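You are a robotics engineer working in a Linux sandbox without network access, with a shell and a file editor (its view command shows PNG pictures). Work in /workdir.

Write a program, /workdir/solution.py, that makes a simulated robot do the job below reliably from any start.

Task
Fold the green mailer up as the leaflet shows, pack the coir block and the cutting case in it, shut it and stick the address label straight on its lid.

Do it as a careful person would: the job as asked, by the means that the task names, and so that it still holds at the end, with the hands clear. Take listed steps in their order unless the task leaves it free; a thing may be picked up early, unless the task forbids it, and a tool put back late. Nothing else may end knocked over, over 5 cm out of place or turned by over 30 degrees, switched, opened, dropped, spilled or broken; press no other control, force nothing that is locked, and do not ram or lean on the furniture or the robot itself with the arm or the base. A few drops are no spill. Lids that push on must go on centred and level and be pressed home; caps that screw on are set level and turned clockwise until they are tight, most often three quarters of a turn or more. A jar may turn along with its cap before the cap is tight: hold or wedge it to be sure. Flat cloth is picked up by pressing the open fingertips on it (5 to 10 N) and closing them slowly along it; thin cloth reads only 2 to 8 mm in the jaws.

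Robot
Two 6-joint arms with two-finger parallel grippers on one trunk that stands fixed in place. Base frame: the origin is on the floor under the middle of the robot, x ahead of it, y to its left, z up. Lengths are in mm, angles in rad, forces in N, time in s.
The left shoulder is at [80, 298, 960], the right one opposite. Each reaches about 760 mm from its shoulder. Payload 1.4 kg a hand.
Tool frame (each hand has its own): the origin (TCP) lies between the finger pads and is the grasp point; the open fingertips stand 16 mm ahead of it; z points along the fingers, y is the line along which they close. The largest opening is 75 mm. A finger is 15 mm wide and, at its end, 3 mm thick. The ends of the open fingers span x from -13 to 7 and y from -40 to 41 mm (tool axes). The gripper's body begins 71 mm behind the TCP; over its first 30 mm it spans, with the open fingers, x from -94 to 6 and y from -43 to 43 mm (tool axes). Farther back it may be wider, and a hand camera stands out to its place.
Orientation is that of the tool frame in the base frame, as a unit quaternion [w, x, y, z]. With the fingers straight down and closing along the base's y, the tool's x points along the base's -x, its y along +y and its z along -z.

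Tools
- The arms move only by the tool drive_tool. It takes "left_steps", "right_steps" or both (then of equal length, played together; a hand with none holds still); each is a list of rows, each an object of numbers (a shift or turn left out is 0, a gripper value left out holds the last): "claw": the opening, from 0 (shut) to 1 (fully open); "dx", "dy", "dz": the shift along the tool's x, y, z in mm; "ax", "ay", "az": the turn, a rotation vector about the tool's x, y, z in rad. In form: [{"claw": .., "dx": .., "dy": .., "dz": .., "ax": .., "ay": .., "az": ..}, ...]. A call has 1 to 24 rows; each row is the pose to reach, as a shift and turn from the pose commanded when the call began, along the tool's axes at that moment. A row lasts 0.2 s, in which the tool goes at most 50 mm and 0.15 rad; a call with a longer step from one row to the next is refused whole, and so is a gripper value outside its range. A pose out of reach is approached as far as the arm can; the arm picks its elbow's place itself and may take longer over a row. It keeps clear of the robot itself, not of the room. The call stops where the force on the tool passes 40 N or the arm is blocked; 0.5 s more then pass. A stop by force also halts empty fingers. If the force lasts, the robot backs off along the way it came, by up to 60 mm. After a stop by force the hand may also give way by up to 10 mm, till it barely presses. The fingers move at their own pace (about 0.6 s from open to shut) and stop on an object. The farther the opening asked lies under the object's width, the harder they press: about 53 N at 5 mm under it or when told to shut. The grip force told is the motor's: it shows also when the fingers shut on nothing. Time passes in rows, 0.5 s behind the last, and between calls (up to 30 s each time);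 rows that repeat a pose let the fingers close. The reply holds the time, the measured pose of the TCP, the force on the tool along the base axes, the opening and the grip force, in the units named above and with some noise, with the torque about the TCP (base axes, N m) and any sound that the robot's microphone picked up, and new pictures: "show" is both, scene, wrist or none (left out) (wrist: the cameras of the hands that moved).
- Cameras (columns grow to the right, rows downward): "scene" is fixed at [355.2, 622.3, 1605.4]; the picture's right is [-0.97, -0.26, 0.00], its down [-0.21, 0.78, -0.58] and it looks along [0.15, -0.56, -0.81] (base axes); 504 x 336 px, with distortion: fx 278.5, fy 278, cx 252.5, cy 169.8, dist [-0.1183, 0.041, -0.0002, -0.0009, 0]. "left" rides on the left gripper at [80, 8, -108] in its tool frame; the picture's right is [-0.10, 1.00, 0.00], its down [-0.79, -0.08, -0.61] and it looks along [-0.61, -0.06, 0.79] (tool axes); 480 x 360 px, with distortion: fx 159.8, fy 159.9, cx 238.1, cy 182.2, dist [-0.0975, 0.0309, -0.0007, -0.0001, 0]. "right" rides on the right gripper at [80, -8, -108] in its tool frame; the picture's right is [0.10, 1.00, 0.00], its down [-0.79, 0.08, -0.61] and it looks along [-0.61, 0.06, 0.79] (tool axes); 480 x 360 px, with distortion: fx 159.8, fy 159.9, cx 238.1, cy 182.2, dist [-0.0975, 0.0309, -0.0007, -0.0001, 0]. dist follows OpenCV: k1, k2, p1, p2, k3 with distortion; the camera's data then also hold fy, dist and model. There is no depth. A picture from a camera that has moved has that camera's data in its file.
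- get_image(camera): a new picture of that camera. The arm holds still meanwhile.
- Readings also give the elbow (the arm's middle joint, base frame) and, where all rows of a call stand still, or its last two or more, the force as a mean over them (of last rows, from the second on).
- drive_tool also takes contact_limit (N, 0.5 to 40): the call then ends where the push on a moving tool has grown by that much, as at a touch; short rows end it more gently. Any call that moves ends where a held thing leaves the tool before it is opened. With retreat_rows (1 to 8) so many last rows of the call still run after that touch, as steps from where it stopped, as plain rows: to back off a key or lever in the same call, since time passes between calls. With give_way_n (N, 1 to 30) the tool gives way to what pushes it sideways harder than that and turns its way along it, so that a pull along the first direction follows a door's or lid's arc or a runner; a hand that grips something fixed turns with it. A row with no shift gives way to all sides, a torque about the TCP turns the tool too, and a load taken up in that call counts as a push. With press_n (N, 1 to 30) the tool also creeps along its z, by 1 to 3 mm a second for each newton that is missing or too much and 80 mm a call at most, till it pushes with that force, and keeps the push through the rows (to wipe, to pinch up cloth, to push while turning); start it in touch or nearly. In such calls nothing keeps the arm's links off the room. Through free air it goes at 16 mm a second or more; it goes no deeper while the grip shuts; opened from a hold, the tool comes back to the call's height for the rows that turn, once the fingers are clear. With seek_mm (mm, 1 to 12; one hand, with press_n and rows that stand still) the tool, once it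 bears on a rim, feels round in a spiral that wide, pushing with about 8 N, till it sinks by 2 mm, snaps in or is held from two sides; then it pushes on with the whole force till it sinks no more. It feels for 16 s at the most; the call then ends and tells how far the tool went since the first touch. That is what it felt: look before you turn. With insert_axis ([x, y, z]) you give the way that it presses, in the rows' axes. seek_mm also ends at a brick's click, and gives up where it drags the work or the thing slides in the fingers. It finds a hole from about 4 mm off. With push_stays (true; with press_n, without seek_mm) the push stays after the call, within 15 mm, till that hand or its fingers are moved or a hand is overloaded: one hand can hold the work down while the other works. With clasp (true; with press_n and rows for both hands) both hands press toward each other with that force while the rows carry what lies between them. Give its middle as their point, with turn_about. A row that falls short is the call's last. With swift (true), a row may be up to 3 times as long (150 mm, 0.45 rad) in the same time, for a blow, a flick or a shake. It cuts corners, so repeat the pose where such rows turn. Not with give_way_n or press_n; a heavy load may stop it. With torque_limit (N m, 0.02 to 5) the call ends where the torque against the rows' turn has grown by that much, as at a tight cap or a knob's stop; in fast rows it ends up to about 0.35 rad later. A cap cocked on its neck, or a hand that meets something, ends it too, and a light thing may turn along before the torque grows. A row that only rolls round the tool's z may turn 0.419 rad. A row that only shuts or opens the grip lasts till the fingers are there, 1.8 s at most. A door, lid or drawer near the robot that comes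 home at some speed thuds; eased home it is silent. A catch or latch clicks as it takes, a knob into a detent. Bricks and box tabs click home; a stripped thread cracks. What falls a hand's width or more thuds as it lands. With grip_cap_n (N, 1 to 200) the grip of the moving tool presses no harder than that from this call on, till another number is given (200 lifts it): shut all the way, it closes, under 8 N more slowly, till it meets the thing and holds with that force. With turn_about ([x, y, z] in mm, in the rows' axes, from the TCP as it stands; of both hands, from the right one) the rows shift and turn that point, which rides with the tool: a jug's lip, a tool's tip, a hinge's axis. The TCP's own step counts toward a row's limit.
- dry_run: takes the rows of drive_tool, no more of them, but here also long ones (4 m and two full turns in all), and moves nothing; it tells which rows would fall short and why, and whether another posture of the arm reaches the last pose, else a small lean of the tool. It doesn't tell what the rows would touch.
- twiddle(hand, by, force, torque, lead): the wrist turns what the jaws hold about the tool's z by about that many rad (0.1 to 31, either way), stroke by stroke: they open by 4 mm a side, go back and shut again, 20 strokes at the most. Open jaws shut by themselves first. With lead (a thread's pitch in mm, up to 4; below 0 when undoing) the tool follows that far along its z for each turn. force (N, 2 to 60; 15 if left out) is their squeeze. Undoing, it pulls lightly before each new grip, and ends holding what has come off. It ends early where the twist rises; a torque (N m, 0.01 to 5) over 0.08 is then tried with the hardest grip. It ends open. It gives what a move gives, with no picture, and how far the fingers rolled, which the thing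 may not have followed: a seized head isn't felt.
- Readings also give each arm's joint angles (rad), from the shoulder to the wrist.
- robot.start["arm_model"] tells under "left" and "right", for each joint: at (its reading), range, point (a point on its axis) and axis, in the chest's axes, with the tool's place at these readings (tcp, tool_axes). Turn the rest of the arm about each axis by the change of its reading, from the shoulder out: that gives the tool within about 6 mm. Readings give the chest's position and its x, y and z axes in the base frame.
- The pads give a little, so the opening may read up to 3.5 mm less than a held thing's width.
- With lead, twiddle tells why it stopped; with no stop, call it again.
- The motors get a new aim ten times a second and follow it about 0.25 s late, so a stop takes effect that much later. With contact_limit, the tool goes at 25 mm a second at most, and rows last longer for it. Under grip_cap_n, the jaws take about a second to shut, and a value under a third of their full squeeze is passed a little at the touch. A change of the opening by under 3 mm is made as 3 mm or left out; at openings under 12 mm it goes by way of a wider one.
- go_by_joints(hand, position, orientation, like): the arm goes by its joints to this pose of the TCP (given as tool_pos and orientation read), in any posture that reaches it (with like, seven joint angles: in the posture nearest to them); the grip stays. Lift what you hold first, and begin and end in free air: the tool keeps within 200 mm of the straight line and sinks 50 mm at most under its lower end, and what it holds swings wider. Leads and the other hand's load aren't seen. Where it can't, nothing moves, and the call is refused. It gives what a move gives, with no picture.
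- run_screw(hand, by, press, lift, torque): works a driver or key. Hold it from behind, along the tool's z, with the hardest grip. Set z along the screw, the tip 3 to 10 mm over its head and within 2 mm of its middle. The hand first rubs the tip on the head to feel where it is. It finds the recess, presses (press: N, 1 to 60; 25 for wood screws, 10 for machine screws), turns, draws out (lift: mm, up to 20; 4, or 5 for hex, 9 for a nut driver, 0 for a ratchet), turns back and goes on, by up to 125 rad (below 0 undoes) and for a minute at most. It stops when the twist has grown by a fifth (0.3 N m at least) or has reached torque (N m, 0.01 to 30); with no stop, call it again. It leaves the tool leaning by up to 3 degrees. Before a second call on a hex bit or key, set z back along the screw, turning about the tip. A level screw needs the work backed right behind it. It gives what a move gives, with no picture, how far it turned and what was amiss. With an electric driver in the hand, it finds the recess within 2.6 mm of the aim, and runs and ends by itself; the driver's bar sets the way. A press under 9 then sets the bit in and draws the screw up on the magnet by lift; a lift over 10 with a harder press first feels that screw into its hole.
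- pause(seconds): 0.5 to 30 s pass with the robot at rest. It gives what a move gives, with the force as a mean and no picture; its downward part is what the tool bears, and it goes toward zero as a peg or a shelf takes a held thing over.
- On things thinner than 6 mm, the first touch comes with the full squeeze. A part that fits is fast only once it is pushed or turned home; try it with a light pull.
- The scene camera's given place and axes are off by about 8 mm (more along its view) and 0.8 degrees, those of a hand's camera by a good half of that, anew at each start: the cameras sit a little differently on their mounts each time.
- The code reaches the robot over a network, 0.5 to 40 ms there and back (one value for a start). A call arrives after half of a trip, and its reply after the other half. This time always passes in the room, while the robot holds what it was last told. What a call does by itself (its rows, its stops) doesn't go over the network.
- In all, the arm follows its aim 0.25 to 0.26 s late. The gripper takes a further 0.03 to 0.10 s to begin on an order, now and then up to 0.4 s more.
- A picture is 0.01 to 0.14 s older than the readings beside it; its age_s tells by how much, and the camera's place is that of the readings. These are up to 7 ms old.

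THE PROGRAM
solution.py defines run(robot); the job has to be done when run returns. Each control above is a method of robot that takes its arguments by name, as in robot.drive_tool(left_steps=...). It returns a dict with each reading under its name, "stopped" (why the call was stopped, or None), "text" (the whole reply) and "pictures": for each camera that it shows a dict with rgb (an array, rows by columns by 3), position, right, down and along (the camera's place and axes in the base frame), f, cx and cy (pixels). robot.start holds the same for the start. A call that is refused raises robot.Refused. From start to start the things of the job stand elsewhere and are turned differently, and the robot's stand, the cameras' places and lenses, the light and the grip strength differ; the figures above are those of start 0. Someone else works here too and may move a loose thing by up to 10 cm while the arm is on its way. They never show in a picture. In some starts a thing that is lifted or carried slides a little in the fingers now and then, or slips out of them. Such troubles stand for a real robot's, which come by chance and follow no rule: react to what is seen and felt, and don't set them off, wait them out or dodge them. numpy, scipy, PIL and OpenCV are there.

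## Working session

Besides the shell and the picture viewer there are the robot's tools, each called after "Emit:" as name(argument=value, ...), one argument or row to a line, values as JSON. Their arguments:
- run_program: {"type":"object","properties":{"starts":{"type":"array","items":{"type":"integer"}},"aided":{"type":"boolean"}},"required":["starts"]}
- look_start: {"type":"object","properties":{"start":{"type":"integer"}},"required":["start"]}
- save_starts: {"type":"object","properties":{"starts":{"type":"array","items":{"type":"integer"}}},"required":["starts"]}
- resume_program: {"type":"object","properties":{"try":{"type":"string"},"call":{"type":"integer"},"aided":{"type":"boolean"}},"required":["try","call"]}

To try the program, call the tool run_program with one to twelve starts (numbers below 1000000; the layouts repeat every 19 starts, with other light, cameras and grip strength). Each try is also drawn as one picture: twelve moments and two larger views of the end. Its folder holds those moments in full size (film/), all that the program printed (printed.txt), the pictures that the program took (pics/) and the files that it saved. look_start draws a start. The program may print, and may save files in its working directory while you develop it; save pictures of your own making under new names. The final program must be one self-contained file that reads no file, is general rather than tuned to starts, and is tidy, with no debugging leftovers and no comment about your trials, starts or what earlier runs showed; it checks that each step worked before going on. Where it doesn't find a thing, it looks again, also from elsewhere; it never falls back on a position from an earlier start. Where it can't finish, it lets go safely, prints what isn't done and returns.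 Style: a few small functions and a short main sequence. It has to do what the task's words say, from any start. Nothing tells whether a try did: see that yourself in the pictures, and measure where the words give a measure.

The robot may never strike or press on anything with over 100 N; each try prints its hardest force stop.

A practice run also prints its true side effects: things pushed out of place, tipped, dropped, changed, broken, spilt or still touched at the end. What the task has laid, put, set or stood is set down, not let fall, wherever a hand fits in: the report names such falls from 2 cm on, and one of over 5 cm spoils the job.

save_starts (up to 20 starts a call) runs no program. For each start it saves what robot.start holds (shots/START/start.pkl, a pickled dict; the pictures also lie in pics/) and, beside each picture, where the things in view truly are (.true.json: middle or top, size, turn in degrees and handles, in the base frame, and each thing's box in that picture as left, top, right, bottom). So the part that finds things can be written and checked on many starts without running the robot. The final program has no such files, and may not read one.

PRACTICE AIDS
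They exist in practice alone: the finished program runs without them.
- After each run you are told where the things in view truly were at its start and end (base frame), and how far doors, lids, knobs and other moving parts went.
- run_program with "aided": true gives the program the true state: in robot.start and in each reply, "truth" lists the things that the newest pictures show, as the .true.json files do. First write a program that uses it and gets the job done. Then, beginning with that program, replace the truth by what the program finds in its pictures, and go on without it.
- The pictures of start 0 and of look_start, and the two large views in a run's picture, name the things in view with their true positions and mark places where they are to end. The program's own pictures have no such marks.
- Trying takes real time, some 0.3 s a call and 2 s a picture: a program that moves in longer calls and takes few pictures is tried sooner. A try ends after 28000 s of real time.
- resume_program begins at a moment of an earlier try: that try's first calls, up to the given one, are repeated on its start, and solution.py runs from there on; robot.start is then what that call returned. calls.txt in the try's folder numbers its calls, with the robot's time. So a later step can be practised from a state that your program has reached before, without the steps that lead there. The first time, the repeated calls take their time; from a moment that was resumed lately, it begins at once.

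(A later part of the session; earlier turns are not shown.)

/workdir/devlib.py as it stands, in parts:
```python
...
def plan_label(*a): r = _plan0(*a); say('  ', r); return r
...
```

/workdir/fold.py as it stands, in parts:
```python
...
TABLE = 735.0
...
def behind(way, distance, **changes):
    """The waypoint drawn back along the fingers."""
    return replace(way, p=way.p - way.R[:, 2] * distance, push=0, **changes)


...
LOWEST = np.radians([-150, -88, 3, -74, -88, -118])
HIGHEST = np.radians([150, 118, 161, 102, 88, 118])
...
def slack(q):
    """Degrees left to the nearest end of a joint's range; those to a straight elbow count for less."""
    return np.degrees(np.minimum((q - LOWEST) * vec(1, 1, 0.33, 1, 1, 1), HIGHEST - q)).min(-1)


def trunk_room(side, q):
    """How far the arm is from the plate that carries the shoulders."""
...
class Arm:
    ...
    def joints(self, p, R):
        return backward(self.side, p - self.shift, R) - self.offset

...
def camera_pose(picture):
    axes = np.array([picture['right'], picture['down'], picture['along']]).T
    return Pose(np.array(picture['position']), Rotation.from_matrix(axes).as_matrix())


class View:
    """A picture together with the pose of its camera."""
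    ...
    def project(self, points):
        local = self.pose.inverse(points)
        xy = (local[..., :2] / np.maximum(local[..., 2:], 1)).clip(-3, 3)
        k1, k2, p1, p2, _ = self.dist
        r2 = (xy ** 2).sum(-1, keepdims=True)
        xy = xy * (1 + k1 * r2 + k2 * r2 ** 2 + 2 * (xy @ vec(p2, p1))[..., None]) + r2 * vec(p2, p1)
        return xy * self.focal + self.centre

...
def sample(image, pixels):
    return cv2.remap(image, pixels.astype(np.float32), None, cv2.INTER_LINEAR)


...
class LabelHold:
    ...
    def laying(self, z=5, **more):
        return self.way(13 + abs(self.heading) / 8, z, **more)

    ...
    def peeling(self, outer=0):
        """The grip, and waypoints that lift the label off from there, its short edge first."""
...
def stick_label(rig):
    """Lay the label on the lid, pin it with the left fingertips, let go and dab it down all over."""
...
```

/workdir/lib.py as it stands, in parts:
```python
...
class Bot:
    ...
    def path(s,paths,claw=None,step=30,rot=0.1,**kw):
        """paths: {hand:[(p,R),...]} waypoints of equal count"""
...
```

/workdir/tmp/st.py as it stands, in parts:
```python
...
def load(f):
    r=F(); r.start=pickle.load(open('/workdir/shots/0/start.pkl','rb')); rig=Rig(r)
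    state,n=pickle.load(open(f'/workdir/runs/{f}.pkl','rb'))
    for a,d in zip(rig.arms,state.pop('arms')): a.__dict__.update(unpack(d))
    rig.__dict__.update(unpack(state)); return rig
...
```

View /workdir/tmp/c.png

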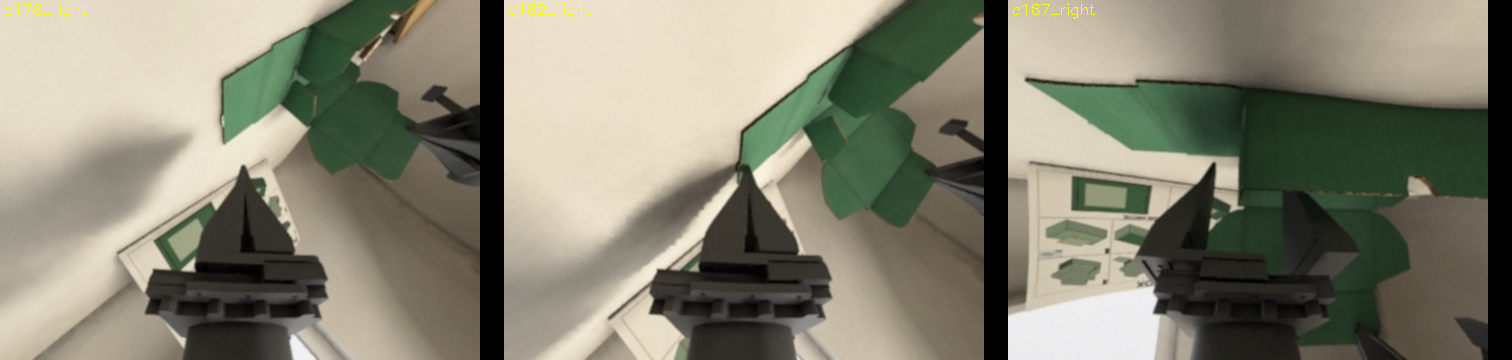

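```bash
cd /workdir && ./ll 091_start17 | grep -v 'stops so far: [0-9]*\(, the hardest at .. N\)\?$' | grep -E 'THING|TROUBLE|!!|=====' | grep -v '===== \(fold\|lean\|crease\)' | cut -c1-250 | head -40; echo; ./ll 091_start11 | grep -v 'stops so far: [0-9]*\(, the hardest at .. N\)\?$' | sed -n '/===== stick_label/,$p' | cut -c1-250 | head -40
```

```text
===== calibrate call 0 0s
===== find_feeder call 44 103s
46 THING label [413. -423.] -12 0.63 err [4. -7.4] 0.6
===== clear_table call 47 124s
49 THING coir block [440. 333.] -149 0.83 err [-2.6 1.6] 0.2
51 THING cutting case [527. 201.] -47 0.66 err [-3. 0.6] -0.7
53 THING coir block [442. 331.] 31 0.81 err [-0.6 0. ] 0.2
66 THING cutting case [532. 197.] -45 0.62 err [1.8 -3. ] 0.5
198 !! heard: click
238 !! heard: click
===== turn_for_packing call 248 787s
===== pack_block call 251 803s
253 THING packed coir block [375. 209.] -26 0.02 err [-95.6 -300.5] -26.2
255 THING coir block [467. 441.] -89 0.44 err [-3.6 -68. ] 0.5
257 THING coir block [468. 439.] 91 0.41 err [-2.8 -69.6] 1.0
259 THING coir block [476. 543.] -6 0.2 err [5. 34.2] -5.9
261 THING coir block [461. 440.] -92 0.4 err [-9.8 -69. ] -1.8
263 THING coir block [493. 500.] 57 0.36 err [22. -9.] -33.1
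TROUBLE the coir block was not found pack_block:1550 pack:1540 fetch:1518 hover:946 find_thing:924
271 THING packed coir block [370. 216.] 156 0.02 err [-100.7 -292.7] -24.2
273 THING coir block [467. 441.] -89 0.44 err [-3.6 -67.6] 0.5
275 THING coir block [517. 497.] 74 0.19 err [45.6 -12.4] -16.3
277 THING coir block [463. 439.] -90 0.4 err [-8. -69.6] 0.0
279 THING coir block [492. 503.] -120 0.31 err [20.6 -6.4] -30.5
281 THING coir block [316. 116.] -178 0.32 err [-155.4 -393. ] 1.6
TROUBLE the coir block was not found pack_block:1550 pack:1540 fetch:1518 hover:946 find_thing:924
289 THING packed coir block [383. 224.] 150 0.02 err [-88.3 -285.4] -30.3
291 THING coir block [467. 441.] -90 0.43 err [-4. -68.] -0.0
293 THING coir block [461. 439.] 87 0.39 err [-9.6 -70. ] -2.5
295 THING coir block [472. 433.] 91 0.28 err [1. -76.4] 0.8
297 THING coir block [468. 439.] -89 0.41 err [-2.6 -69.6] 0.6
299 THING coir block [503. 503.] 62 0.2 err [31.6 -5.8] -27.8
TROUBLE the coir block was not found pack_block:1550 pack:1540 fetch:1518 hover:946 find_thing:924
307 THING packed coir block [382. 222.] 153 0.01 err [-88.5 -286.8] -27.3
309 THING coir block [468. 441.] -89 0.44 err [-3.4 -68.4] 0.8
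311 THING coir block [492. 503.] -121 0.34 err [20.6 -6.2] -30.6
313 THING coir block [469. 440.] -89 0.41 err [-2.4 -69.4] 1.0
315 THING coir block [476. 543.] -5 0.2 err [5.4 34.2] -4.9
317 THING coir block [463. 440.] -91 0.4 err [-8.4 -69. ] -1.3
TROUBLE the coir block was not found pack_block:1550 pack:1540 fetch:1518 hover:946 find_thing:924

===== stick_label call 343 1127s
345 THING label [458. -288.] 37 0.71 err [1.4 0.6] 0.0
347 THING label [460. -288.] 37 0.67 err [3. 1.] 0.4
 LabelHold(corner=1, heading=-30, roll=90, pitch=38, flip=0)
351 peel r [-72 -261 77] d [2 0 2] 
352 peel r [-72 -261 77] d [7 -1 11] 
353 peel r [-60 -260 119] d [3 3 6] 
354 peel r [-56 -270 153] d [2 1 6] 
359 lay_label r [-23 44 121] d [-3 3 -1] 
360 LOOK lay_label l 0.86/87 [460 -2 5] 5.4 tilt [-0.3 -0.2] err [0.6 1.5] 0.3 front:90/89 back:90/91 lid:91/91 flap:88/88 Lwing:100/103 Rwing:88/?
360 THING label on green [0. 5.] 4 0.74
 label seen [455. 7. 841.] 14.4 true [451.0, 6.0, 836.0] -83.0 31 box lid:91 Lwing:103 flap:88 @[460 -3] 5.1
361 lay_label r [-17 40 121] d [1 -1 -1] 
362 LOOK lay_label l 0.86/89 [461 -2 5] 5.4 tilt [-0.3 -0.2] err [0.7 1.4] 0.3 front:90/89 back:90/91 lid:91/91 flap:88/88 Lwing:100/103 Rwing:88/?
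362 THING label on green [2. 4.] 4 0.8
 label seen [459. 1. 840.] 9.4 true [456.0, -1.0, 836.0] -89.0 31 box lid:91 Lwing:103 flap:88 @[460 -3] 5.1
363 lay_label r [-20 40 65] d [0 2 1] 
364 LOOK lay_label l 0.88/87 [461 -1 5] 5.3 tilt [-0.4 -0.1] err [0.6 1.4] 0.2 front:90/89 back:90/91 lid:91/91 flap:88/88 Lwing:100/103 Rwing:88/92
364 THING label on green [3. 6.] 4 0.9
 label seen [462. 0. 798.] 5.1 true [460.0, -3.0, 802.0] -85.0 3 box Lwing:103 lid:91 flap:88 Rwing:92 @[460 -3] 5.1
365 stick_label r [-20 40 62] d [1 2 3] 
366 stick_label l [22 -10 106] d [1 2 0] 
367 stick_label l [22 -10 57] d [-1 0 3] 
368 stick_label r [-20 40 64] d [0 1 1] 
TROUBLE the right arm cannot reach [412. 47. 810.] stick_label:1850 go:671 move:666 solve:242
369 withdraw l [22 -10 57] d [3 -3 6] 
370 withdraw r [-20 40 64] d [2 -1 10] 
371 withdraw l [20 20 120] d [0 2 -3] 
377 THING label [564. -93.] 171 0.51 err [21. 198.4] -7.4
379 THING label [570. -46.] 171 0.49 err [-27.6 22.6] -37.3
 LabelHold(corner=1, heading=-90, roll=-90, pitch=15, flip=180)
382 peel r [120 -104 71] d [1 3 0] 
383 peel r [120 -104 71] d [0 3 0] 
384 peel r [113 -95 110] d [-3 2 -4] 
385 peel r [118 -85 143] d [0 3 -2] 
389 lay_label r [27 -40 122] d [0 1 0] 
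 searched 0.05 6 -> 0.5 40
 searched 0.49 38 -> 0.58 41
TROUBLE the mailer was not seen stick_label:1841 lay_label:1818 look:728
391 withdraw l [75 -8 140] d [2 -2 -1] 
```

```bash
cd /workdir && ./sheet.py 091_start17 left 3 1.0 253 263; ./ll 091_start17 | sed -n '/===== clear_table/,/===== crease/p' | cut -c1-200
```

```text
/workdir/runs/091_start17 6
===== clear_table call 47 124s
49 THING coir block [440. 333.] -149 0.83 err [-2.6 1.6] 0.2
51 THING cutting case [527. 201.] -47 0.66 err [-3. 0.6] -0.7
53 THING coir block [442. 331.] 31 0.81 err [-0.6 0. ] 0.2
66 THING cutting case [532. 197.] -45 0.62 err [1.8 -3. ] 0.5
===== crease_walls call 78 202s
```

View /workdir/tmp/c.png

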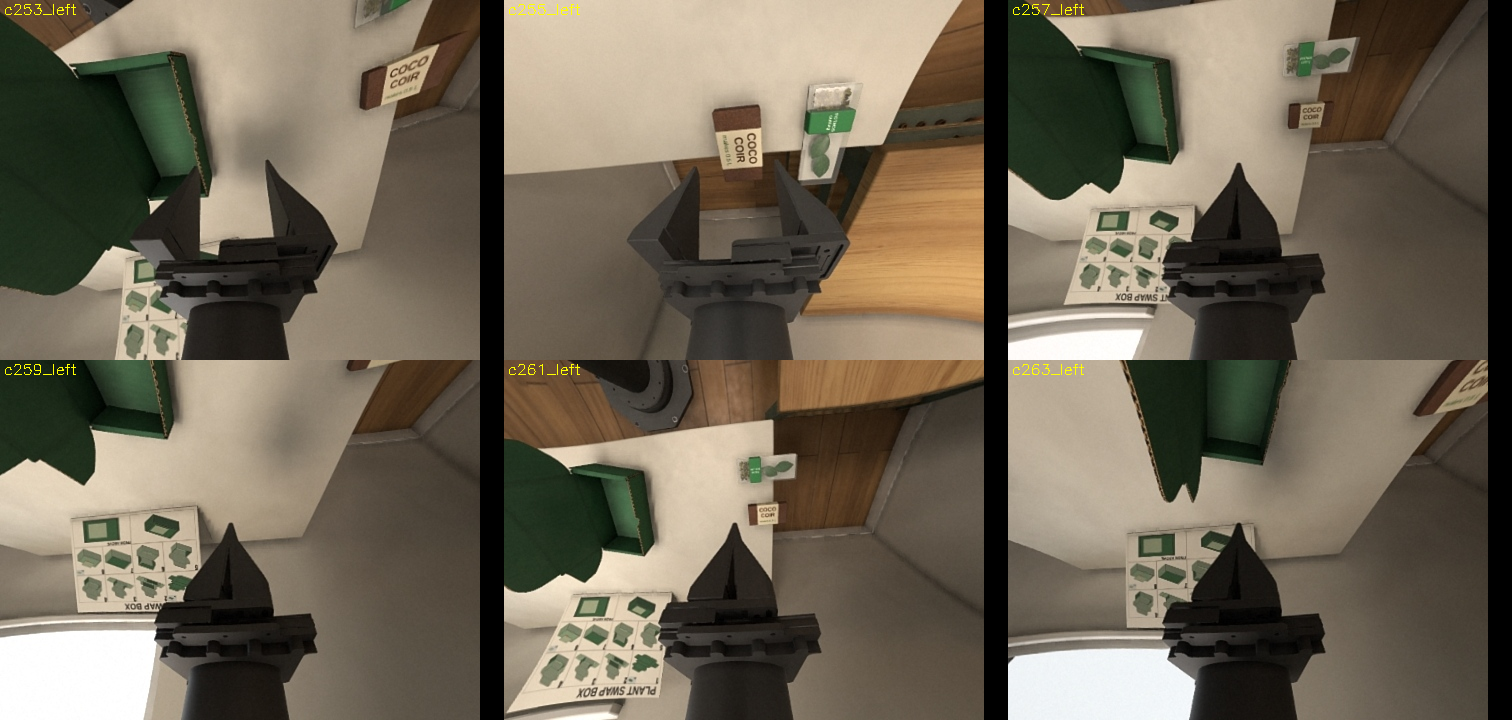

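```bash
cd /workdir && cat > tmp/tend.py <<'EOF'
import sys; sys.path.insert(0,'/workdir')
import pickle, json, glob, cv2, numpy as np
from fold import *
ims=[]
for s in range(19):
    st=pickle.load(open(f'/workdir/shots/{s}/start.pkl','rb'))
    pic=st['pictures']['scene']; v=View(pic,camera_pose(pic))
    pts=np.mgrid[150:950:3.0,-700:900:3.0,TABLE:TABLE+1].transpose(1,2,3,0)[:,:,0][::-1,::-1]
    im=sample(pic['rgb'],v.project(pts))[...,::-1].copy()
    for y in (400,500,600,-400,-500): cv2.line(im,(int((900-y)/3),0),(int((900-y)/3),300),(255,0,0) if y!=500 else (0,0,255),1)
    cv2.putText(im,str(s),(5,20),0,.7,(0,255,255),2); ims.append(cv2.resize(im,None,fx=.7,fy=.7,interpolation=cv2.INTER_AREA))
ims.append(ims[0]*0)
cv2.imwrite('/workdir/tmp/c.png',np.vstack([np.hstack(ims[i:i+4]) for i in range(0,20,4)]))
EOF
python3 tmp/tend.py
```

```text
(no output)
```

View /workdir/tmp/c.png

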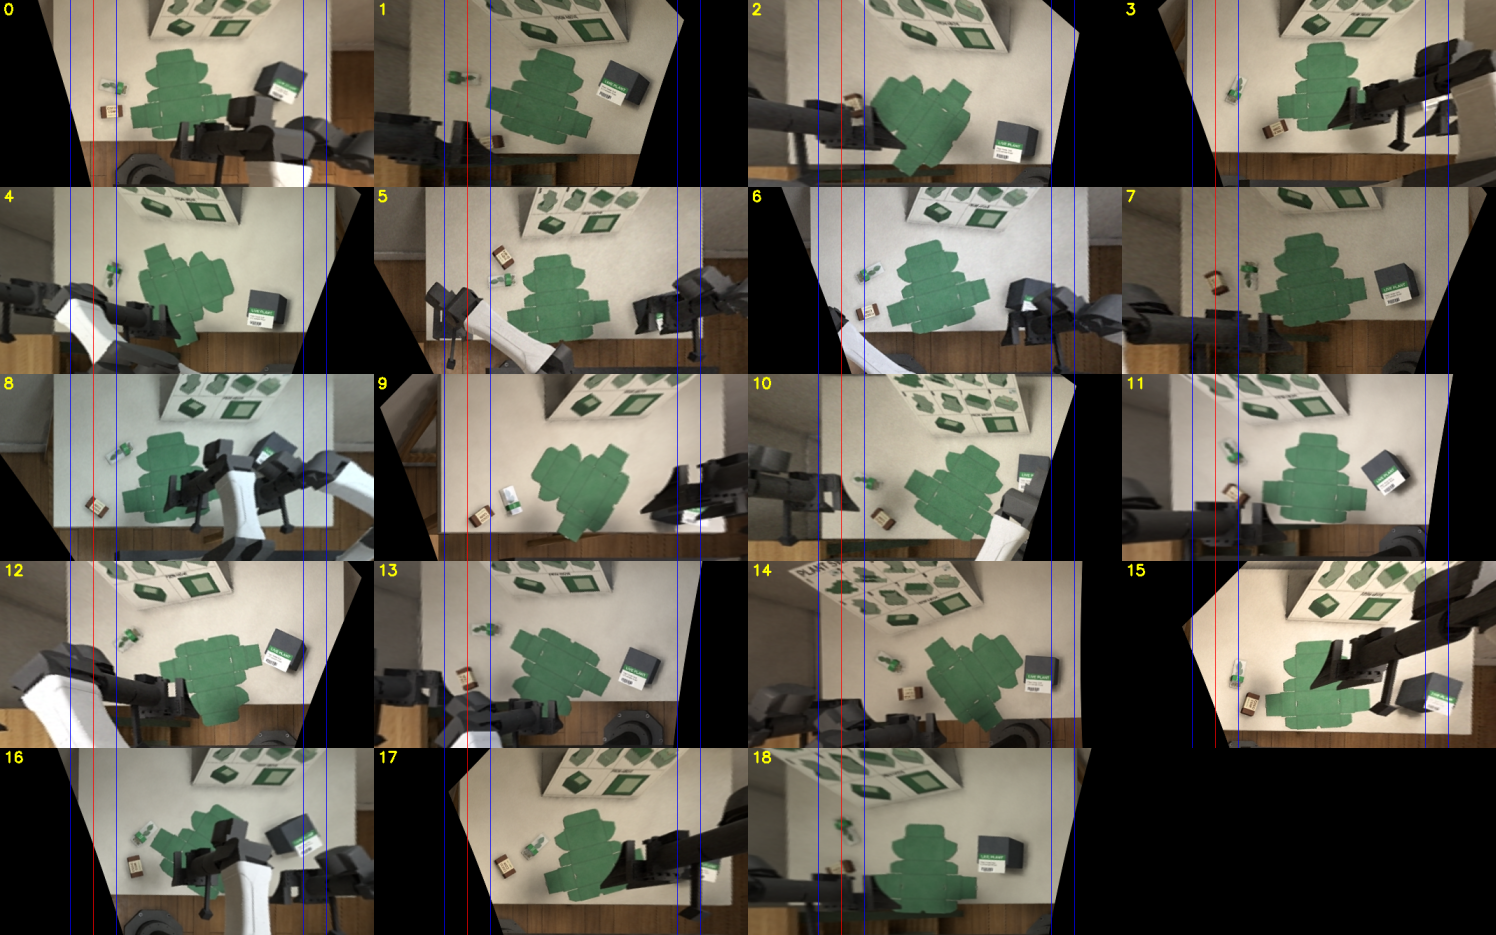

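```bash
cd /workdir && cat sim.py | head -70; cat simhooks.py | head -60; grep -h LabelHold runs/091_start*/log.txt runs/089*/log.txt | head -0; for d in runs/091_start* runs/089_start{5,8}; do echo $d $(grep -m1 LabelHold $d/log.txt) $(grep -m1 'THING label' $d/log.txt | cut -c1-45); done
```

```text
#!/usr/bin/env python3
"""offline rehearsal: sim.py layouts [from-step] [-v]; perfect perception, random joint offsets; reports tight margins"""
import sys,pickle,json,os; sys.path.insert(0,'/workdir')
import fold
from fold import *
from scipy.spatial import ConvexHull
np.set_printoptions(precision=1,suppress=True,linewidth=200)
EDGE=[338,285,240,295,325,295,325,384,290,270,240,290,334,345,275,225,315,280,245]
def box(x,y,h): return np.array([(a,b,-c) for a in x for b in y for c in h],float)
NAMES='tip+ fin+ tip- fin- plate motor cam stalk wrist fore'.split()
def hand(a,q,w):
    out=[]
    for g in (1,-1):
        f=lambda h,x,t: box((x,5),(g*w/2,g*(w/2+t)),(h,))
        out+=[np.vstack([f(0,-6,2.5),f(22,-24,5.5)]),np.vstack([f(22,-24,5.5),f(45,-48,15),f(65,-72,23),f(77,-95,23)])]
    out+=[box((-98,6),(-43,43),(77,100)),box((-72,-16),(-28,28),(100,225)),box((65,100),(-18,18),(112,152)),box((-16,70),(-5,5),(130,140))]
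    p,R,P,A=forward(a.side,q+a.offset); Hs=[p+H@R.T for H in out]
    def ring(c,n):
        e=unit(np.cross(n,(.3,.5,.8))); f=np.cross(n,e); return np.array([c+32*(e*cos(t)+f*sin(t)) for t in range(0,360,45)])
    cube=lambda c,r: c+r*np.array([(x,y,z) for x in(-1,1) for y in(-1,1) for z in(-1,1)])
    Hs+=[np.vstack([ring(P[4]+A[4]*25,A[4]),ring(P[4]-A[4]*98,A[4])]),np.vstack([cube(P[3],28),cube(P[2],28)])]
    return [H+a.shift for H in Hs]
def dense(H):
    i,j=np.triu_indices(len(H),1); return np.vstack([H[i]+(H[j]-H[i])*t for t in (0,.33,.67,1)])
def dist(P,E): return (P@E[:,:3].T+E[:,3]).max(1).min()
def caller():
    f=sys._getframe(2); n=[]
    while f and len(n)<2:
        if f.f_code.co_name not in('play','move','go','travel_to_joints','<listcomp>'): n.append(f'{f.f_code.co_name}:{f.f_lineno}')
        f=f.f_back
    return '<'.join(n)
V='-v' in sys.argv; args=[a for a in sys.argv[1:] if a!='-v']; ON=[False]; WORST={}
def play(rig,plans,**k):
    N=len(next(iter(plans.values()))); who=caller(); rep={}
    def note(k,v,tag=''): rep[k]=min(rep.get(k,(1e9,'')),(v,tag))
    if ON[0]:
      fix=rig.fixtures(); card=card_points(rig.left.frame,rig.angles); pan=panel_at(FACES)[card[:,2]>742]; card=card[card[:,2]>742]
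      for i in list(range(0,N,3))+[N-1]:
        st={a:(plans[a][i][0],plans[a][i][3]) if a in plans else (a.wanted,a.gap) for a in rig.arms}; H={a:hand(a,*st[a]) for a in st}
        for a in plans:
            E=[ConvexHull(h).equations for h in H[a]]; O=np.vstack([dense(h) for h in H[rig.other(a)]]); n=a.name[0]
            note('gap',min(dist(O,e) for e in E)); note(n+'slack',slack(st[a][0]),f'j{np.minimum(st[a][0]-LOWEST,HIGHEST-st[a][0]).argmin()}'); note(n+'trunk',trunk_room(a.side,st[a][0]))
            note(n+'low',min(h[:,2].min() for h in H[a][4:])-735)
            for nm,e in zip(NAMES,E):
                note(n+'fix',dist(fix,e),nm)
                if len(card) and (not a.holds or nm[:3] not in('tip','fin')) and nm[:3]!='tip': d=(card@e[:,:3].T+e[:,3]).max(1); note(n+'card',d.min()-1.5,nm+'/'+list(PANELS)[pan[d.argmin()]])
      lim=dict(gap=25,slack=3,trunk=15,low=15,fix=12,card=6 if V else -99)
      bad={k:v for k,v in rep.items() if v[0]<lim[k if k=='gap' else k[1:]]}
      if V: print('  ',who,N,*[f'{k}={v[0]:.0f}{v[1]}' for k,v in bad.items()])
      for k,v in bad.items(): WORST.setdefault((who,k),[]).append(f'{LAY}:{v[0]:.0f}{v[1]}')
    for a,p in plans.items():
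        for row in p: a.command(*row)
        a.q=a.sent=a.wanted; a.drift=np.zeros(6); a.width=max(a.gap,8 if 'wing' in who else 2)
Rig.play=play; Rig.pause=lambda *a:None; Rig.look=lambda *a,**k:None; Rig.view=lambda *a:None; fold.check_held=lambda *a:None
TH={}
fold.search_thing=lambda v,name,*a:(TH[name],1)
_sd=fold.set_down
def sd(rig,name,pose,grip): _sd(rig,name,pose,grip); TH[name]=pose
fold.set_down=sd
_bs=fold.best_spot; SP=[]
def bs(*a,**k): r=_bs(*a,**k); SP.append(f'{r.p[0]:.0f},{r.p[1]:.0f},{r.yaw:.0f}'); return r
fold.best_spot=bs
if os.path.exists('/workdir/simhooks.py'): exec(open('/workdir/simhooks.py').read())
class Fake: pass
for LAY in (range(19) if args[0]=='all' else map(int,args[0].split(','))):
    r=Fake(); r.start=pickle.load(open(f'/workdir/shots/{LAY}/start.pkl','rb')); rig=Rig(r); T={}
    for c in('left','right','scene'):
        j=json.load(open(f'/workdir/shots/{LAY}/pics/000_{c}.true.json')); T.update({t['name']:t for t in (j['things'] if isinstance(j,dict) else j)})
    lid=[8,-17,54,4,-71,6,15,10,9,59,-32,-4,-170,151,-55,4,-31,15,-2][LAY]; rig.put_mailer(flat(*T['green mailer']['centre'][:2],lid)); rig.edge=EDGE[LAY]
    for k in CONTENTS: TH[k]=flat(*T[k]['centre'][:2],T[k]['yaw'])
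Rig.heard=property(lambda s:'click',lambda s,v:None)
def _pinch(rig,arm,part,t=2): rig.go(arm,Way(gap=0),Way()); arm.holds=part
fold.pinch=_pinch
def sd(rig,name,grip,pose): _sd(rig,name,grip,pose); TH[name]=pose
fold.set_down=sd
fold.search_thing=lambda v,name,g,*a:(TH.get(name,g),1)
_pl=fold.plan_label
fold.label_offset=lambda *a: Pose(NIL,np.eye(3))
def pl(rig,label):
    r=_pl(rig,label); SP.append(str(list(r.__dict__.values()))); right=rig.right; grip,lifts=r.peeling(); box=cKDTree(card_points(right.frame,rig.angles))
    if os.environ.get('LAB'): print(LAY,label.p[:2].round(),round(label.yaw),'box',right.frame.p[:2].round(),round(right.frame.yaw),SP[-1],np.array([ease(rig,right,w,label) for w in (grip,behind(grip,35),lifts[2],lifts[-1])]+[ease(rig,right,w,right.frame@r.place) for w in (r.laying(),behind(r.laying(30),45))]+[clearance(right.spheres(right.joints(label(grip.p),label.R@grip.R),20),box).min()]).round())
    return r
fold.plan_label=pl
_li=fold.look_inside
def li(rig,name,place): _li(rig,name,place); return None
fold.look_inside=li
runs/091_start0 LabelHold(corner=-1, heading=-15, roll=90, pitch=30, flip=0) 48 THING label [ 527. -243.] -27 0.71 err [-3
runs/091_start1 50 THING label [ 517. -185.] -28 0.7 err [-2.
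runs/091_start10 LabelHold(corner=1, heading=-30, roll=90, pitch=15, flip=0) 49 THING label [ 463. -346.] -6 0.69 err [ 0.
runs/091_start11 LabelHold(corner=1, heading=-30, roll=90, pitch=38, flip=0) 50 THING label [ 458. -287.] 38 0.71 err [0.6
runs/091_start12 LabelHold(corner=-1, heading=-15, roll=90, pitch=15, flip=0) 48 THING label [ 506. -313.] -28 0.7 err [4.
runs/091_start13 LabelHold(corner=-1, heading=-15, roll=90, pitch=15, flip=0) 48 THING label [ 429. -256.] -23 0.77 err [-3
runs/091_start14 52 THING label [ 433. -366.] -7 0.72 err [-1.
runs/091_start15 51 THING label [ 340. -307.] -19 0.8 err [-1.
runs/091_start16 LabelHold(corner=1, heading=-15, roll=90, pitch=30, flip=0) 48 THING label [ 542. -333.] 30 0.64 err [-1.
runs/091_start17 46 THING label [ 413. -423.] -12 0.63 err [ 4
runs/091_start18 LabelHold(corner=1, heading=-30, roll=90, pitch=15, flip=0) 50 THING label [ 435. -255.] -3 0.7 err [-3.
runs/091_start9 51 THING label [ 331. -314.] -13 0.78 err [ 2
runs/089_start5 LabelHold(corner=-1, heading=60, roll=90, pitch=15, flip=0) 45 THING label [ 349. -302.] 12 0.74 err [-0.
runs/089_start8 LabelHold(corner=-1, heading=60, roll=90, pitch=30, flip=0) 46 THING label [ 525. -191.] -36 0.73 err [-4
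```

```bash
cd /workdir && sed -n '70,100p' sim.py; ./build final >/dev/null; LAB=1 ./sim.py all turn_for_packing 2>&1 | grep -E '^[0-9]+ \[' | cut -c1-200; ./ll 091_start11 | grep -E 'spot|LOOK (tuck|shut)' | tail -5 | cut -c1-100
```

```text
    for k in CONTENTS: TH[k]=flat(*T[k]['centre'][:2],T[k]['yaw'])
    t=T['address label']; TH['label']=flat(*t['centre'][:2],t['yaw']+90,75); rng=np.random.default_rng(LAY+int(os.environ.get('SEED',0))*100); SP.clear()
    for a in rig.arms:
        a.offset=rng.normal(size=6)*vec(.01,.01,.01,.055,.03,.045)*float(os.environ.get('OFF',1)); m=vec(450,150*a.side,800); a.shift=m-forward(a.side,backward(a.side,m,aim())+a.offset)[0]
    ON[0]=False; [rest(rig,a) for a in rig.arms]
    try:
        for s in list(STEPS)[1:]:
            ON[0]|=len(args)<2 or s.__name__==args[1]; s(rig)
    except Trouble as e:
        import traceback; print(LAY,'TROUBLE',e,[f'{f.name}:{f.lineno}' for f in traceback.extract_tb(e.__traceback__)[1:4]])
    if V or os.environ.get('SP'): print(LAY,EDGE[LAY],*SP)
if not V:
    for k,v in WORST.items(): print(*k,*v[:9])
0 [ 530. -239.] -25 box [473. -25.] -6 [-1, 0, 90, 15, 0] [11. 22. 10. 25. 11.  7. 12.]
1 [ 519. -181.] -25 box [485.   5.] 2 [1, -15, 90, 38, 0] [10. 21. 17. 21. 19. 16.  5.]
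2 [ 283. -281.] -10 box [473.   5.] 2 [-1, 75, -90, 45, 0] [ 9.  9. 14. 23. 25. 25. 65.]
3 [ 489. -334.] 17 box [485.   5.] 2 [1, -30, 90, 38, 0] [ 9. 12. 17. 24. 13.  7. 63.]
4 [ 378. -250.] -8 box [497. -40.] -6 [1, 0, 90, 30, 0] [ 9. 10. 13. 15. 17. 12. 57.]
5 [ 350. -298.] 14 box [485.   5.] -6 [-1, 60, -90, 30, 0] [ 9. 10. 11. 17. 13. 16. 57.]
6 [ 423. -266.] -13 box [485.   5.] -2 [1, -15, 90, 15, 0] [ 9. 10. 11. 23. 17. 14. 33.]
7 [ 472. -315.] 16 box [473.   5.] -2 [-1, 45, -90, 15, 0] [ 9. 14. 11. 12. 12. 13. 42.]
8 [ 529. -189.] -35 box [497.   5.] 2 [1, -15, 90, 38, 0] [10. 16. 17. 17. 18. 17.  5.]
9 [ 329. -313.] -12 box [485. -40.] -6 [1, -15, 90, 38, 0] [10.  8.  7. 24. 13. 10. 63.]
10 [ 463. -340.] -5 box [485. -10.] -6 [-1, 45, -90, 15, 0] [ 9. 15. 11. 19.  9. 10. 42.]
11 [ 457. -289.] 37 box [473. -25.] -6 [1, 15, -90, 15, 0] [ 6. 12.  7. 16. 15.  8. 42.]
12 [ 502. -316.] -25 box [497. -10.] -6 [1, 0, 90, 15, 0] [11. 15. 12. 25. 14. 12. 27.]
13 [ 433. -247.] -23 box [485. -10.] -2 [1, 0, 90, 15, 0] [10.  9. 12. 25. 11.  9. 19.]
14 [ 434. -366.] -6 box [473.   5.] 2 [-1, 45, -90, 15, 0] [ 9.  8.  9. 10. 17. 19. 42.]
15 [ 342. -303.] -18 box [485.   5.] -2 [1, -15, 90, 45, 0] [ 9. 13.  7. 27. 18. 15. 65.]
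16 [ 543. -332.] 30 box [485. -40.] -10 [1, 15, -90, 15, 0] [ 6. 20.  7. 23. 13.  9. 42.]
17 [ 409. -416.] -13 box [473. -10.] -2 [1, -15, 90, 22, 0] [ 7.  6. 11. 10. 13. 10. 49.]
18 [ 438. -247.] -3 box [497.   5.] 2 [1, -15, 90, 22, 0] [ 9.  9. 13. 20. 16. 13. 49.]
 spot fold_wings<run [455. 10.] 2 edge 284
 spot tuck_flap<shut_lid [473. 5.] -2 edge 284
326 LOOK tuck_flap r 0.82/81 [471 5 -5] 0.3 tilt [-0.2 -0.6] err [2.8 3.8] 0.3 front:90/90 back:90/9
334 LOOK tuck_flap r 0.72/106 [467 2 -1] 7.7 tilt [0.1 -0.2] err [1.2 3.7] 0.7 front:90/90 back:90/9
343 LOOK shut_lid r 0.86/89 [458 -1 3] 6.5 tilt [0.8 -1. ] err [-1.7 1.9] 1.3 front:90/89 back:90/91
```

```bash
cd /workdir && cat tmp/st.py | head -30; cat > tmp/l11.py <<'EOF'
import sys; sys.path.insert(0,'/workdir/tmp'); sys.path.insert(0,'/workdir')
from st import *
import glob,re
for d in sorted(glob.glob('/workdir/runs/091_start*/stick_label.pkl')):
    run=d.split('/')[3]; rig=load(run+'/stick_label'); rig=rig[0] if type(rig) is tuple else rig
    right=rig.right; label=rig.things['label']; r=plan_label(rig,label); grip,lifts=r.peeling(); f=right.frame@r.place
    def det(w,f):
        q=right.joints(f(w.p),f.R@w.R); return f'{slack(q):.0f}j{np.minimum(q-LOWEST,HIGHEST-q).argmin()}/t{trunk_room(-1,q):.0f}'
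    print(run,right.frame.p[:2].round(),round(right.frame.yaw),list(r.__dict__.values()),[det(w,label) for w in (grip,behind(grip,35))],[det(w,f) for w in (r.laying(64),r.laying(),behind(r.laying(7),25),behind(r.laying(30),45))])
EOF
python3 tmp/l11.py
```

```text
import sys,pickle,os; sys.path.insert(0,'/workdir')
from fold import *
import fold
np.set_printoptions(precision=1,suppress=True,linewidth=200)
def unpack(x):
    if type(x) is tuple and len(x) == 3 and isinstance(x[0], str) and x[0] == 'Pose': return Pose(x[1], x[2])
    if isinstance(x, dict): return {k: unpack(v) for k, v in x.items()}
    if type(x) in (list, tuple): return type(x)(unpack(v) for v in x)
    return x
class F: pass
def load(f):
    r=F(); r.start=pickle.load(open('/workdir/shots/0/start.pkl','rb')); rig=Rig(r)
    state,n=pickle.load(open(f'/workdir/runs/{f}.pkl','rb'))
    for a,d in zip(rig.arms,state.pop('arms')): a.__dict__.update(unpack(d))
    rig.__dict__.update(unpack(state)); return rig
def shots(run):
    import glob; d=glob.glob(f'/workdir/runs/{run}*')[-1]; out={}
    for n,name,q,drift,tp,T,cam,frame,angles,who,intr in unpack(pickle.load(open(d+'/data.pkl','rb')))['shots']:
        rgb=cv2.imread(f'{d}/c{n:03d}_{name}.jpg')[...,::-1]; out[n]=dict(view=View(dict(rgb=rgb,**intr),cam),true=tp,T=T,frame=frame,angles=angles,who=who,arm=name,rgb=rgb)
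    return out
091_start0 [500. -47.] 6 [-1, -15, 90, 30, 0] ['34j4/t161', '33j4/t143'] ['35j4/t83', '25j3/t52', '27j3/t38', '29j4/t46']
091_start10 [481. -28.] 1 [1, -30, 90, 15, 0] ['24j3/t75', '26j4/t63'] ['15j4/t134', '14j4/t128', '12j4/t106', '11j4/t91']
091_start11 [458.  -1.] 6 [1, -15, 90, 45, 0] ['14j2/t104', '11j2/t97'] ['19j4/t75', '19j4/t34', '17j4/t28', '15j4/t27']
091_start12 [480.  -4.] 13 [-1, -15, 90, 15, 0] ['20j3/t85', '24j4/t76'] ['31j3/t63', '21j3/t27', '22j3/t14', '28j3/t28']
091_start13 [478. -36.] 2 [-1, -15, 90, 15, 0] ['21j4/t53', '17j4/t44'] ['29j4/t89', '29j4/t59', '26j4/t46', '24j4/t53']
091_start16 [478. -18.] 1 [1, -15, 90, 30, 0] ['22j5/t87', '16j2/t80'] ['20j4/t96', '20j4/t59', '18j4/t51', '17j4/t53']
091_start18 [469. -19.] 2 [1, -30, 90, 15, 0] ['18j4/t67', '14j4/t55'] ['12j4/t122', '12j4/t114', '9j4/t93', '7j3/t81']
```

```bash
cd /workdir && ./ll 091_start12 | grep -v 'stops so far: [0-9]*\(, the hardest at .. N\)\?$' | sed -n '/===== stick_label/,$p' | grep -v 'stick_label [lr] \[' | cut -c1-200 | head -50; ./ll 091_start1 | sed -n '/===== clear_table/,/===== crease/p' | grep -v 'stops so far: [0-9]*\(, the hardest at .. N\)\?$' | cut -c1-200
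```

```text
===== stick_label call 386 1209s
388 THING label [506. -312.] -28 0.69 err [4.4 4.4] -2.8
390 THING label [507. -313.] -26 0.61 err [5.4 3.4] -1.2
 LabelHold(corner=-1, heading=-15, roll=90, pitch=15, flip=0)
394 peel r [-84 -323 75] d [1 -2 0] 
395 peel r [-84 -323 75] d [2 -2 1] 
396 peel r [-72 -325 114] d [3 1 0] 
397 peel r [-67 -316 148] d [2 1 2] 
401 lay_label r [-23 -41 123] d [0 1 -1] 
 searched 0.37 48 -> 0.77 74
 searched 0.38 49 -> 0.44 14
TROUBLE the mailer was not seen stick_label:1841 lay_label:1818 look:728
403 withdraw l [75 -8 140] d [-1 -2 -1] 
404 withdraw l [46 21 197] d [1 1 -2] 
405 withdraw r [-88 -24 142] d [-1 -1 -1] 
413 lay_label r [-23 -41 123] d [-3 0 -1] 
 searched 0.69 90 -> 0.84 87
414 LOOK lay_label l 0.84/87 [479 -1 4] 12.5 tilt [-0.1 -0. ] err [1.3 6.1] 0.4 front:90/89 back:90/91 lid:91/91 flap:88/88 Lwing:100/103 Rtop:90/85 Rwing:88/92
414 THING label on green [-4. -2.] -3 0.76
 label seen [475. -9. 850.] 6.8 true [472.0, -15.0, 846.0] -80.0 26 box lid:91 Rtop:85 flap:88 Rwing:92 Rinner:94 Lwing:103 @[477 -7] 12.1
415 lay_label r [-16 -36 123] d [0 -2 -3] 
 searched 0.69 88 -> 0.86 89
416 LOOK lay_label l 0.86/89 [478 -1 4] 12.6 tilt [-0.1 0.1] err [0.9 6.1] 0.5 front:90/89 back:90/91 lid:91/91 flap:88/88 Lwing:100/103 Rtop:90/85 Rwing:88/92
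416 THING label on green [-3. -2.] -3 0.69
 label seen [479. -1. 850.] 10.2 true [476.0, -8.0, 845.0] -76.0 26 box lid:91 Rtop:85 flap:88 Rwing:92 Rinner:94 Lwing:103 @[477 -7] 12.1
417 lay_label r [-19 -36 67] d [0 0 0] 
418 LOOK lay_label l 0.71/89 [478 -1 3] 12.6 tilt [-0.3 0. ] err [0.8 5.7] 0.5 front:90/89 back:90/91 lid:91/91 flap:88/88 Lwing:100/103 Rtop:90/85 Rwing:88/92
418 THING label on green [2. -2.] -6 0.88
 label seen [483. 1. 798.] 10.2 true [480.0, -6.0, 803.0] -81.0 7 box lid:91 flap:88 Rtop:85 Rwing:92 Rinner:94 Lwing:103 @[477 -7] 12.1
424 lift_off l [22 10 89] d [1 1 -3] 
437 LOOK stick_label l 0.92/97 [478 -1 4] 12.4 tilt [-0.3 0.1] err [0.5 5.6] 0.3 front:90/? back:90/91 lid:91/92 flap:88/? Lwing:100/103 Rtop:90/85 Rwing:88/92
437 THING label on green [5. 1.] -3 0.97
 label seen [483. 1. 796.] 9.4 true [481.0, -6.0, 795.0] -81.0 3 box lid:92 Rtop:85 Lwing:103 Rwing:92 Rinner:94 @[478 -7] 12.1
end 439 1374s
===== clear_table call 51 129s
53 THING coir block [327. 379.] -80 0.84 err [-0.6 2. ] -1.0
55 THING cutting case [591. 496.] -92 0.59 err [-6. 4.4] 0.3
57 THING cutting case [595. 495.] -91 0.6 err [-2.4 3. ] 0.7
TROUBLE the left arm cannot reach [496. 503. 756.] clear_table:1025 park:1004 bring:980 go:671 move:666 solve:242
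64 !! stopped in row 1 (left hand): the force on the tool changed by as much as was asked; the commanded pose now lies on the row's line, as far along as the tool got left_tool_pos [598.8, 487.5, 776.
65 withdraw l [47 334 28] d [1 1 -5] 
66 withdraw r [43 -599 229] d [0 0 0] 
67 withdraw l [41 324 97] d [0 0 -3] 
68 withdraw r [31 -603 298] d [0 -1 -2] 
75 THING coir block [215. 85.] 162 0.0 err [-113.2 -292.2] -28.6
77 THING coir block [324. 379.] 102 0.82 err [-4. 2.] 0.9
79 THING cutting case [598. 498.] -88 0.68 err [-3.4 5. ] 2.5
81 THING cutting case [599. 495.] -90 0.58 err [-2. 2.] -0.3
96 THING coir block [324. 379.] 101 0.8 err [-3.6 2.2] 0.3
===== crease_walls call 107 243s
```

```bash
cd /workdir && cat tmp/ov.py | head -20; sed -i "s|d=glob.glob(f'/workdir/runs/{run}\*')\[-1\]|d=sorted(glob.glob(f'/workdir/runs/{run}*'),key=len)[0]|; s|    if isinstance(x, dict): return {k: unpack|    if type(x) is tuple and len(x) == 2 and isinstance(x[0], str) and x[0] == 'Hold': return LabelHold(**x[1])\n&|" tmp/st.py; for d in 091_start{0,10,12,13,16,18} 089_start{5,8}; do echo $d; ./ll $d | grep -E 'label seen' | sed -E 's/box.*@/@/; s/label seen//' | tail -4 | tr '\n' '|' | sed 's/\.0//g' | cut -c1-330; echo; done; ./sheet.py 091_start12 left 3 1.0 402 416
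```

```text
from st import *
ims=[]
for spec in sys.argv[1:]:
    run,c=spec.split(':'); s=shots(run)[int(c)]; v=s['view']; im=cv2.resize(s['rgb'],None,fx=3,fy=3,interpolation=cv2.INTER_CUBIC)[...,::-1].copy()
    doubts={**dict.fromkeys(PANELS,1),'floor':.01,'lid':6}
    seen=fit_mailer(v,levelled(s['frame']),s['angles'],doubts); print(seen.pose.p,seen.match,seen.count,'true',s['true'].p,round(s['true'].yaw,1),'cam',seen.pose.inverse(v.pose.p))
    for pose,ang,col in ((seen.pose,seen.angles,(0,0,255)),(s['true'],seen.angles,(255,128,0))):
        pts,pan,px,n=silhouette(v,*folded(pose,ang))
        for p in px: cv2.circle(im,tuple(np.int32(p*3+1)),2,col,-1)
    ims.append(im[:750,:1000])
cv2.imwrite('c.png',np.hstack(ims))
091_start0
  [501. -52. 848.] -4.7 true [497, -52, 844] -92 26 @[501 -48] 4.6|  [503. -48. 847.] 3.2 true [499, -49, 845] -85 26 @[501 -48] 4.6|  [505. -52. 798.] 0.7 true [502, -52, 802] -90 6 @[501 -48] 4.6|  [505. -51. 796.] 5.2 true [502, -51, 795] -86 3 @[504 -52] 4.6|

091_start10
  [474. -24. 841.] 4.5 true [472, -22, 837] -92 30 @[481 -29] 0.6|  [478. -28. 841.] 4.3 true [477, -26, 833] -93 30 @[481 -29] 0.6|  [483. -27. 798.] 2.3 true [481, -28, 801] -88 2 @[481 -29] 0.6|  [483. -29. 796.] 2.6 true [481, -28, 795] -88 3 @[481 -29] 0.6|

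091_start12
  [475. -9. 850.] 6.8 true [472, -15, 846] -80 26 @[477 -7] 12.1|  [479. -1. 850.] 10.2 true [476, -8, 845] -76 26 @[477 -7] 12.1|  [483. 1. 798.] 10.2 true [480, -6, 803] -81 7 @[477 -7] 12.1|  [483. 1. 796.] 9.4 true [481, -6, 795] -81 3 @[478 -7] 12.1|

091_start13
  [477. -37. 848.] -5.6 true [474, -34, 845] -92 24 @[480 -28] 1.1|  [478. -33. 848.] -0.3 true [477, -31, 844] -87 25 @[480 -28] 1.1|  [485. -31. 798.] -1.2 true [483, -29, 802] -92 5 @[480 -28] 1.1|  [480. -32. 796.] 1.3 true [479, -29, 795] -90 3 @[480 -28] 1.1|

091_start16
  [476. -8. 844.] 4.6 true [472, -8, 843] -90 27 @[478 -16] 1.1|  [474. -17. 845.] 6.5 true [471, -17, 839] -90 27 @[478 -16] 1.1|  [482. -12. 798.] 1.3 true [480, -14, 800] -88 2 @[478 -16] 1.1|  [482. -12. 796.] 1.8 true [480, -14, 795] -89 3 @[478 -16] 1.1|

091_start18
  [466. -11. 841.] 5.2 true [464, -10, 835] -92 30 @[469 -15] 1.1|  [467. -15. 841.] 5.3 true [465, -13, 834] -92 29 @[469 -15] 1.1|  [473. -14. 798.] 1.4 true [470, -14, 800] -88 2 @[469 -15] 1.1|  [473. -15. 796.] 2.7 true [470, -15, 795] -88 3 @[469 -15] 1.1|

089_start5
  [473. -3. 833.] 4.7 true [470, -9, 831] -77 35 @[479 3] 4.6|  [474. -1. 833.] 1.3 true [471, -6, 831] -80 35 @[479 3] 4.6|  [480. 6. 798.] 6.3 true [479, 3, 802] -84 0 @[480 4] 4.6|  [482. 4. 796.] 6.3 true [480, 1, 795] -84 3 @[481 3] 4.6|

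089_start8
  [474. -16. 835.] 0.4 true [471, -22, 834] -82 34 @[477 -8] 5.7|  [475. -13. 836.] 1.7 true [473, -19, 833] -80 34 @[477 -8] 5.7|  [478. -7. 798.] 8.9 true [476, -10, 802] -82 2 @[477 -8] 6.3|  [480. -7. 796.] 5.5 true [478, -10, 795] -85 3 @[479 -7] 2.9|

/workdir/runs/091_start12 3
```

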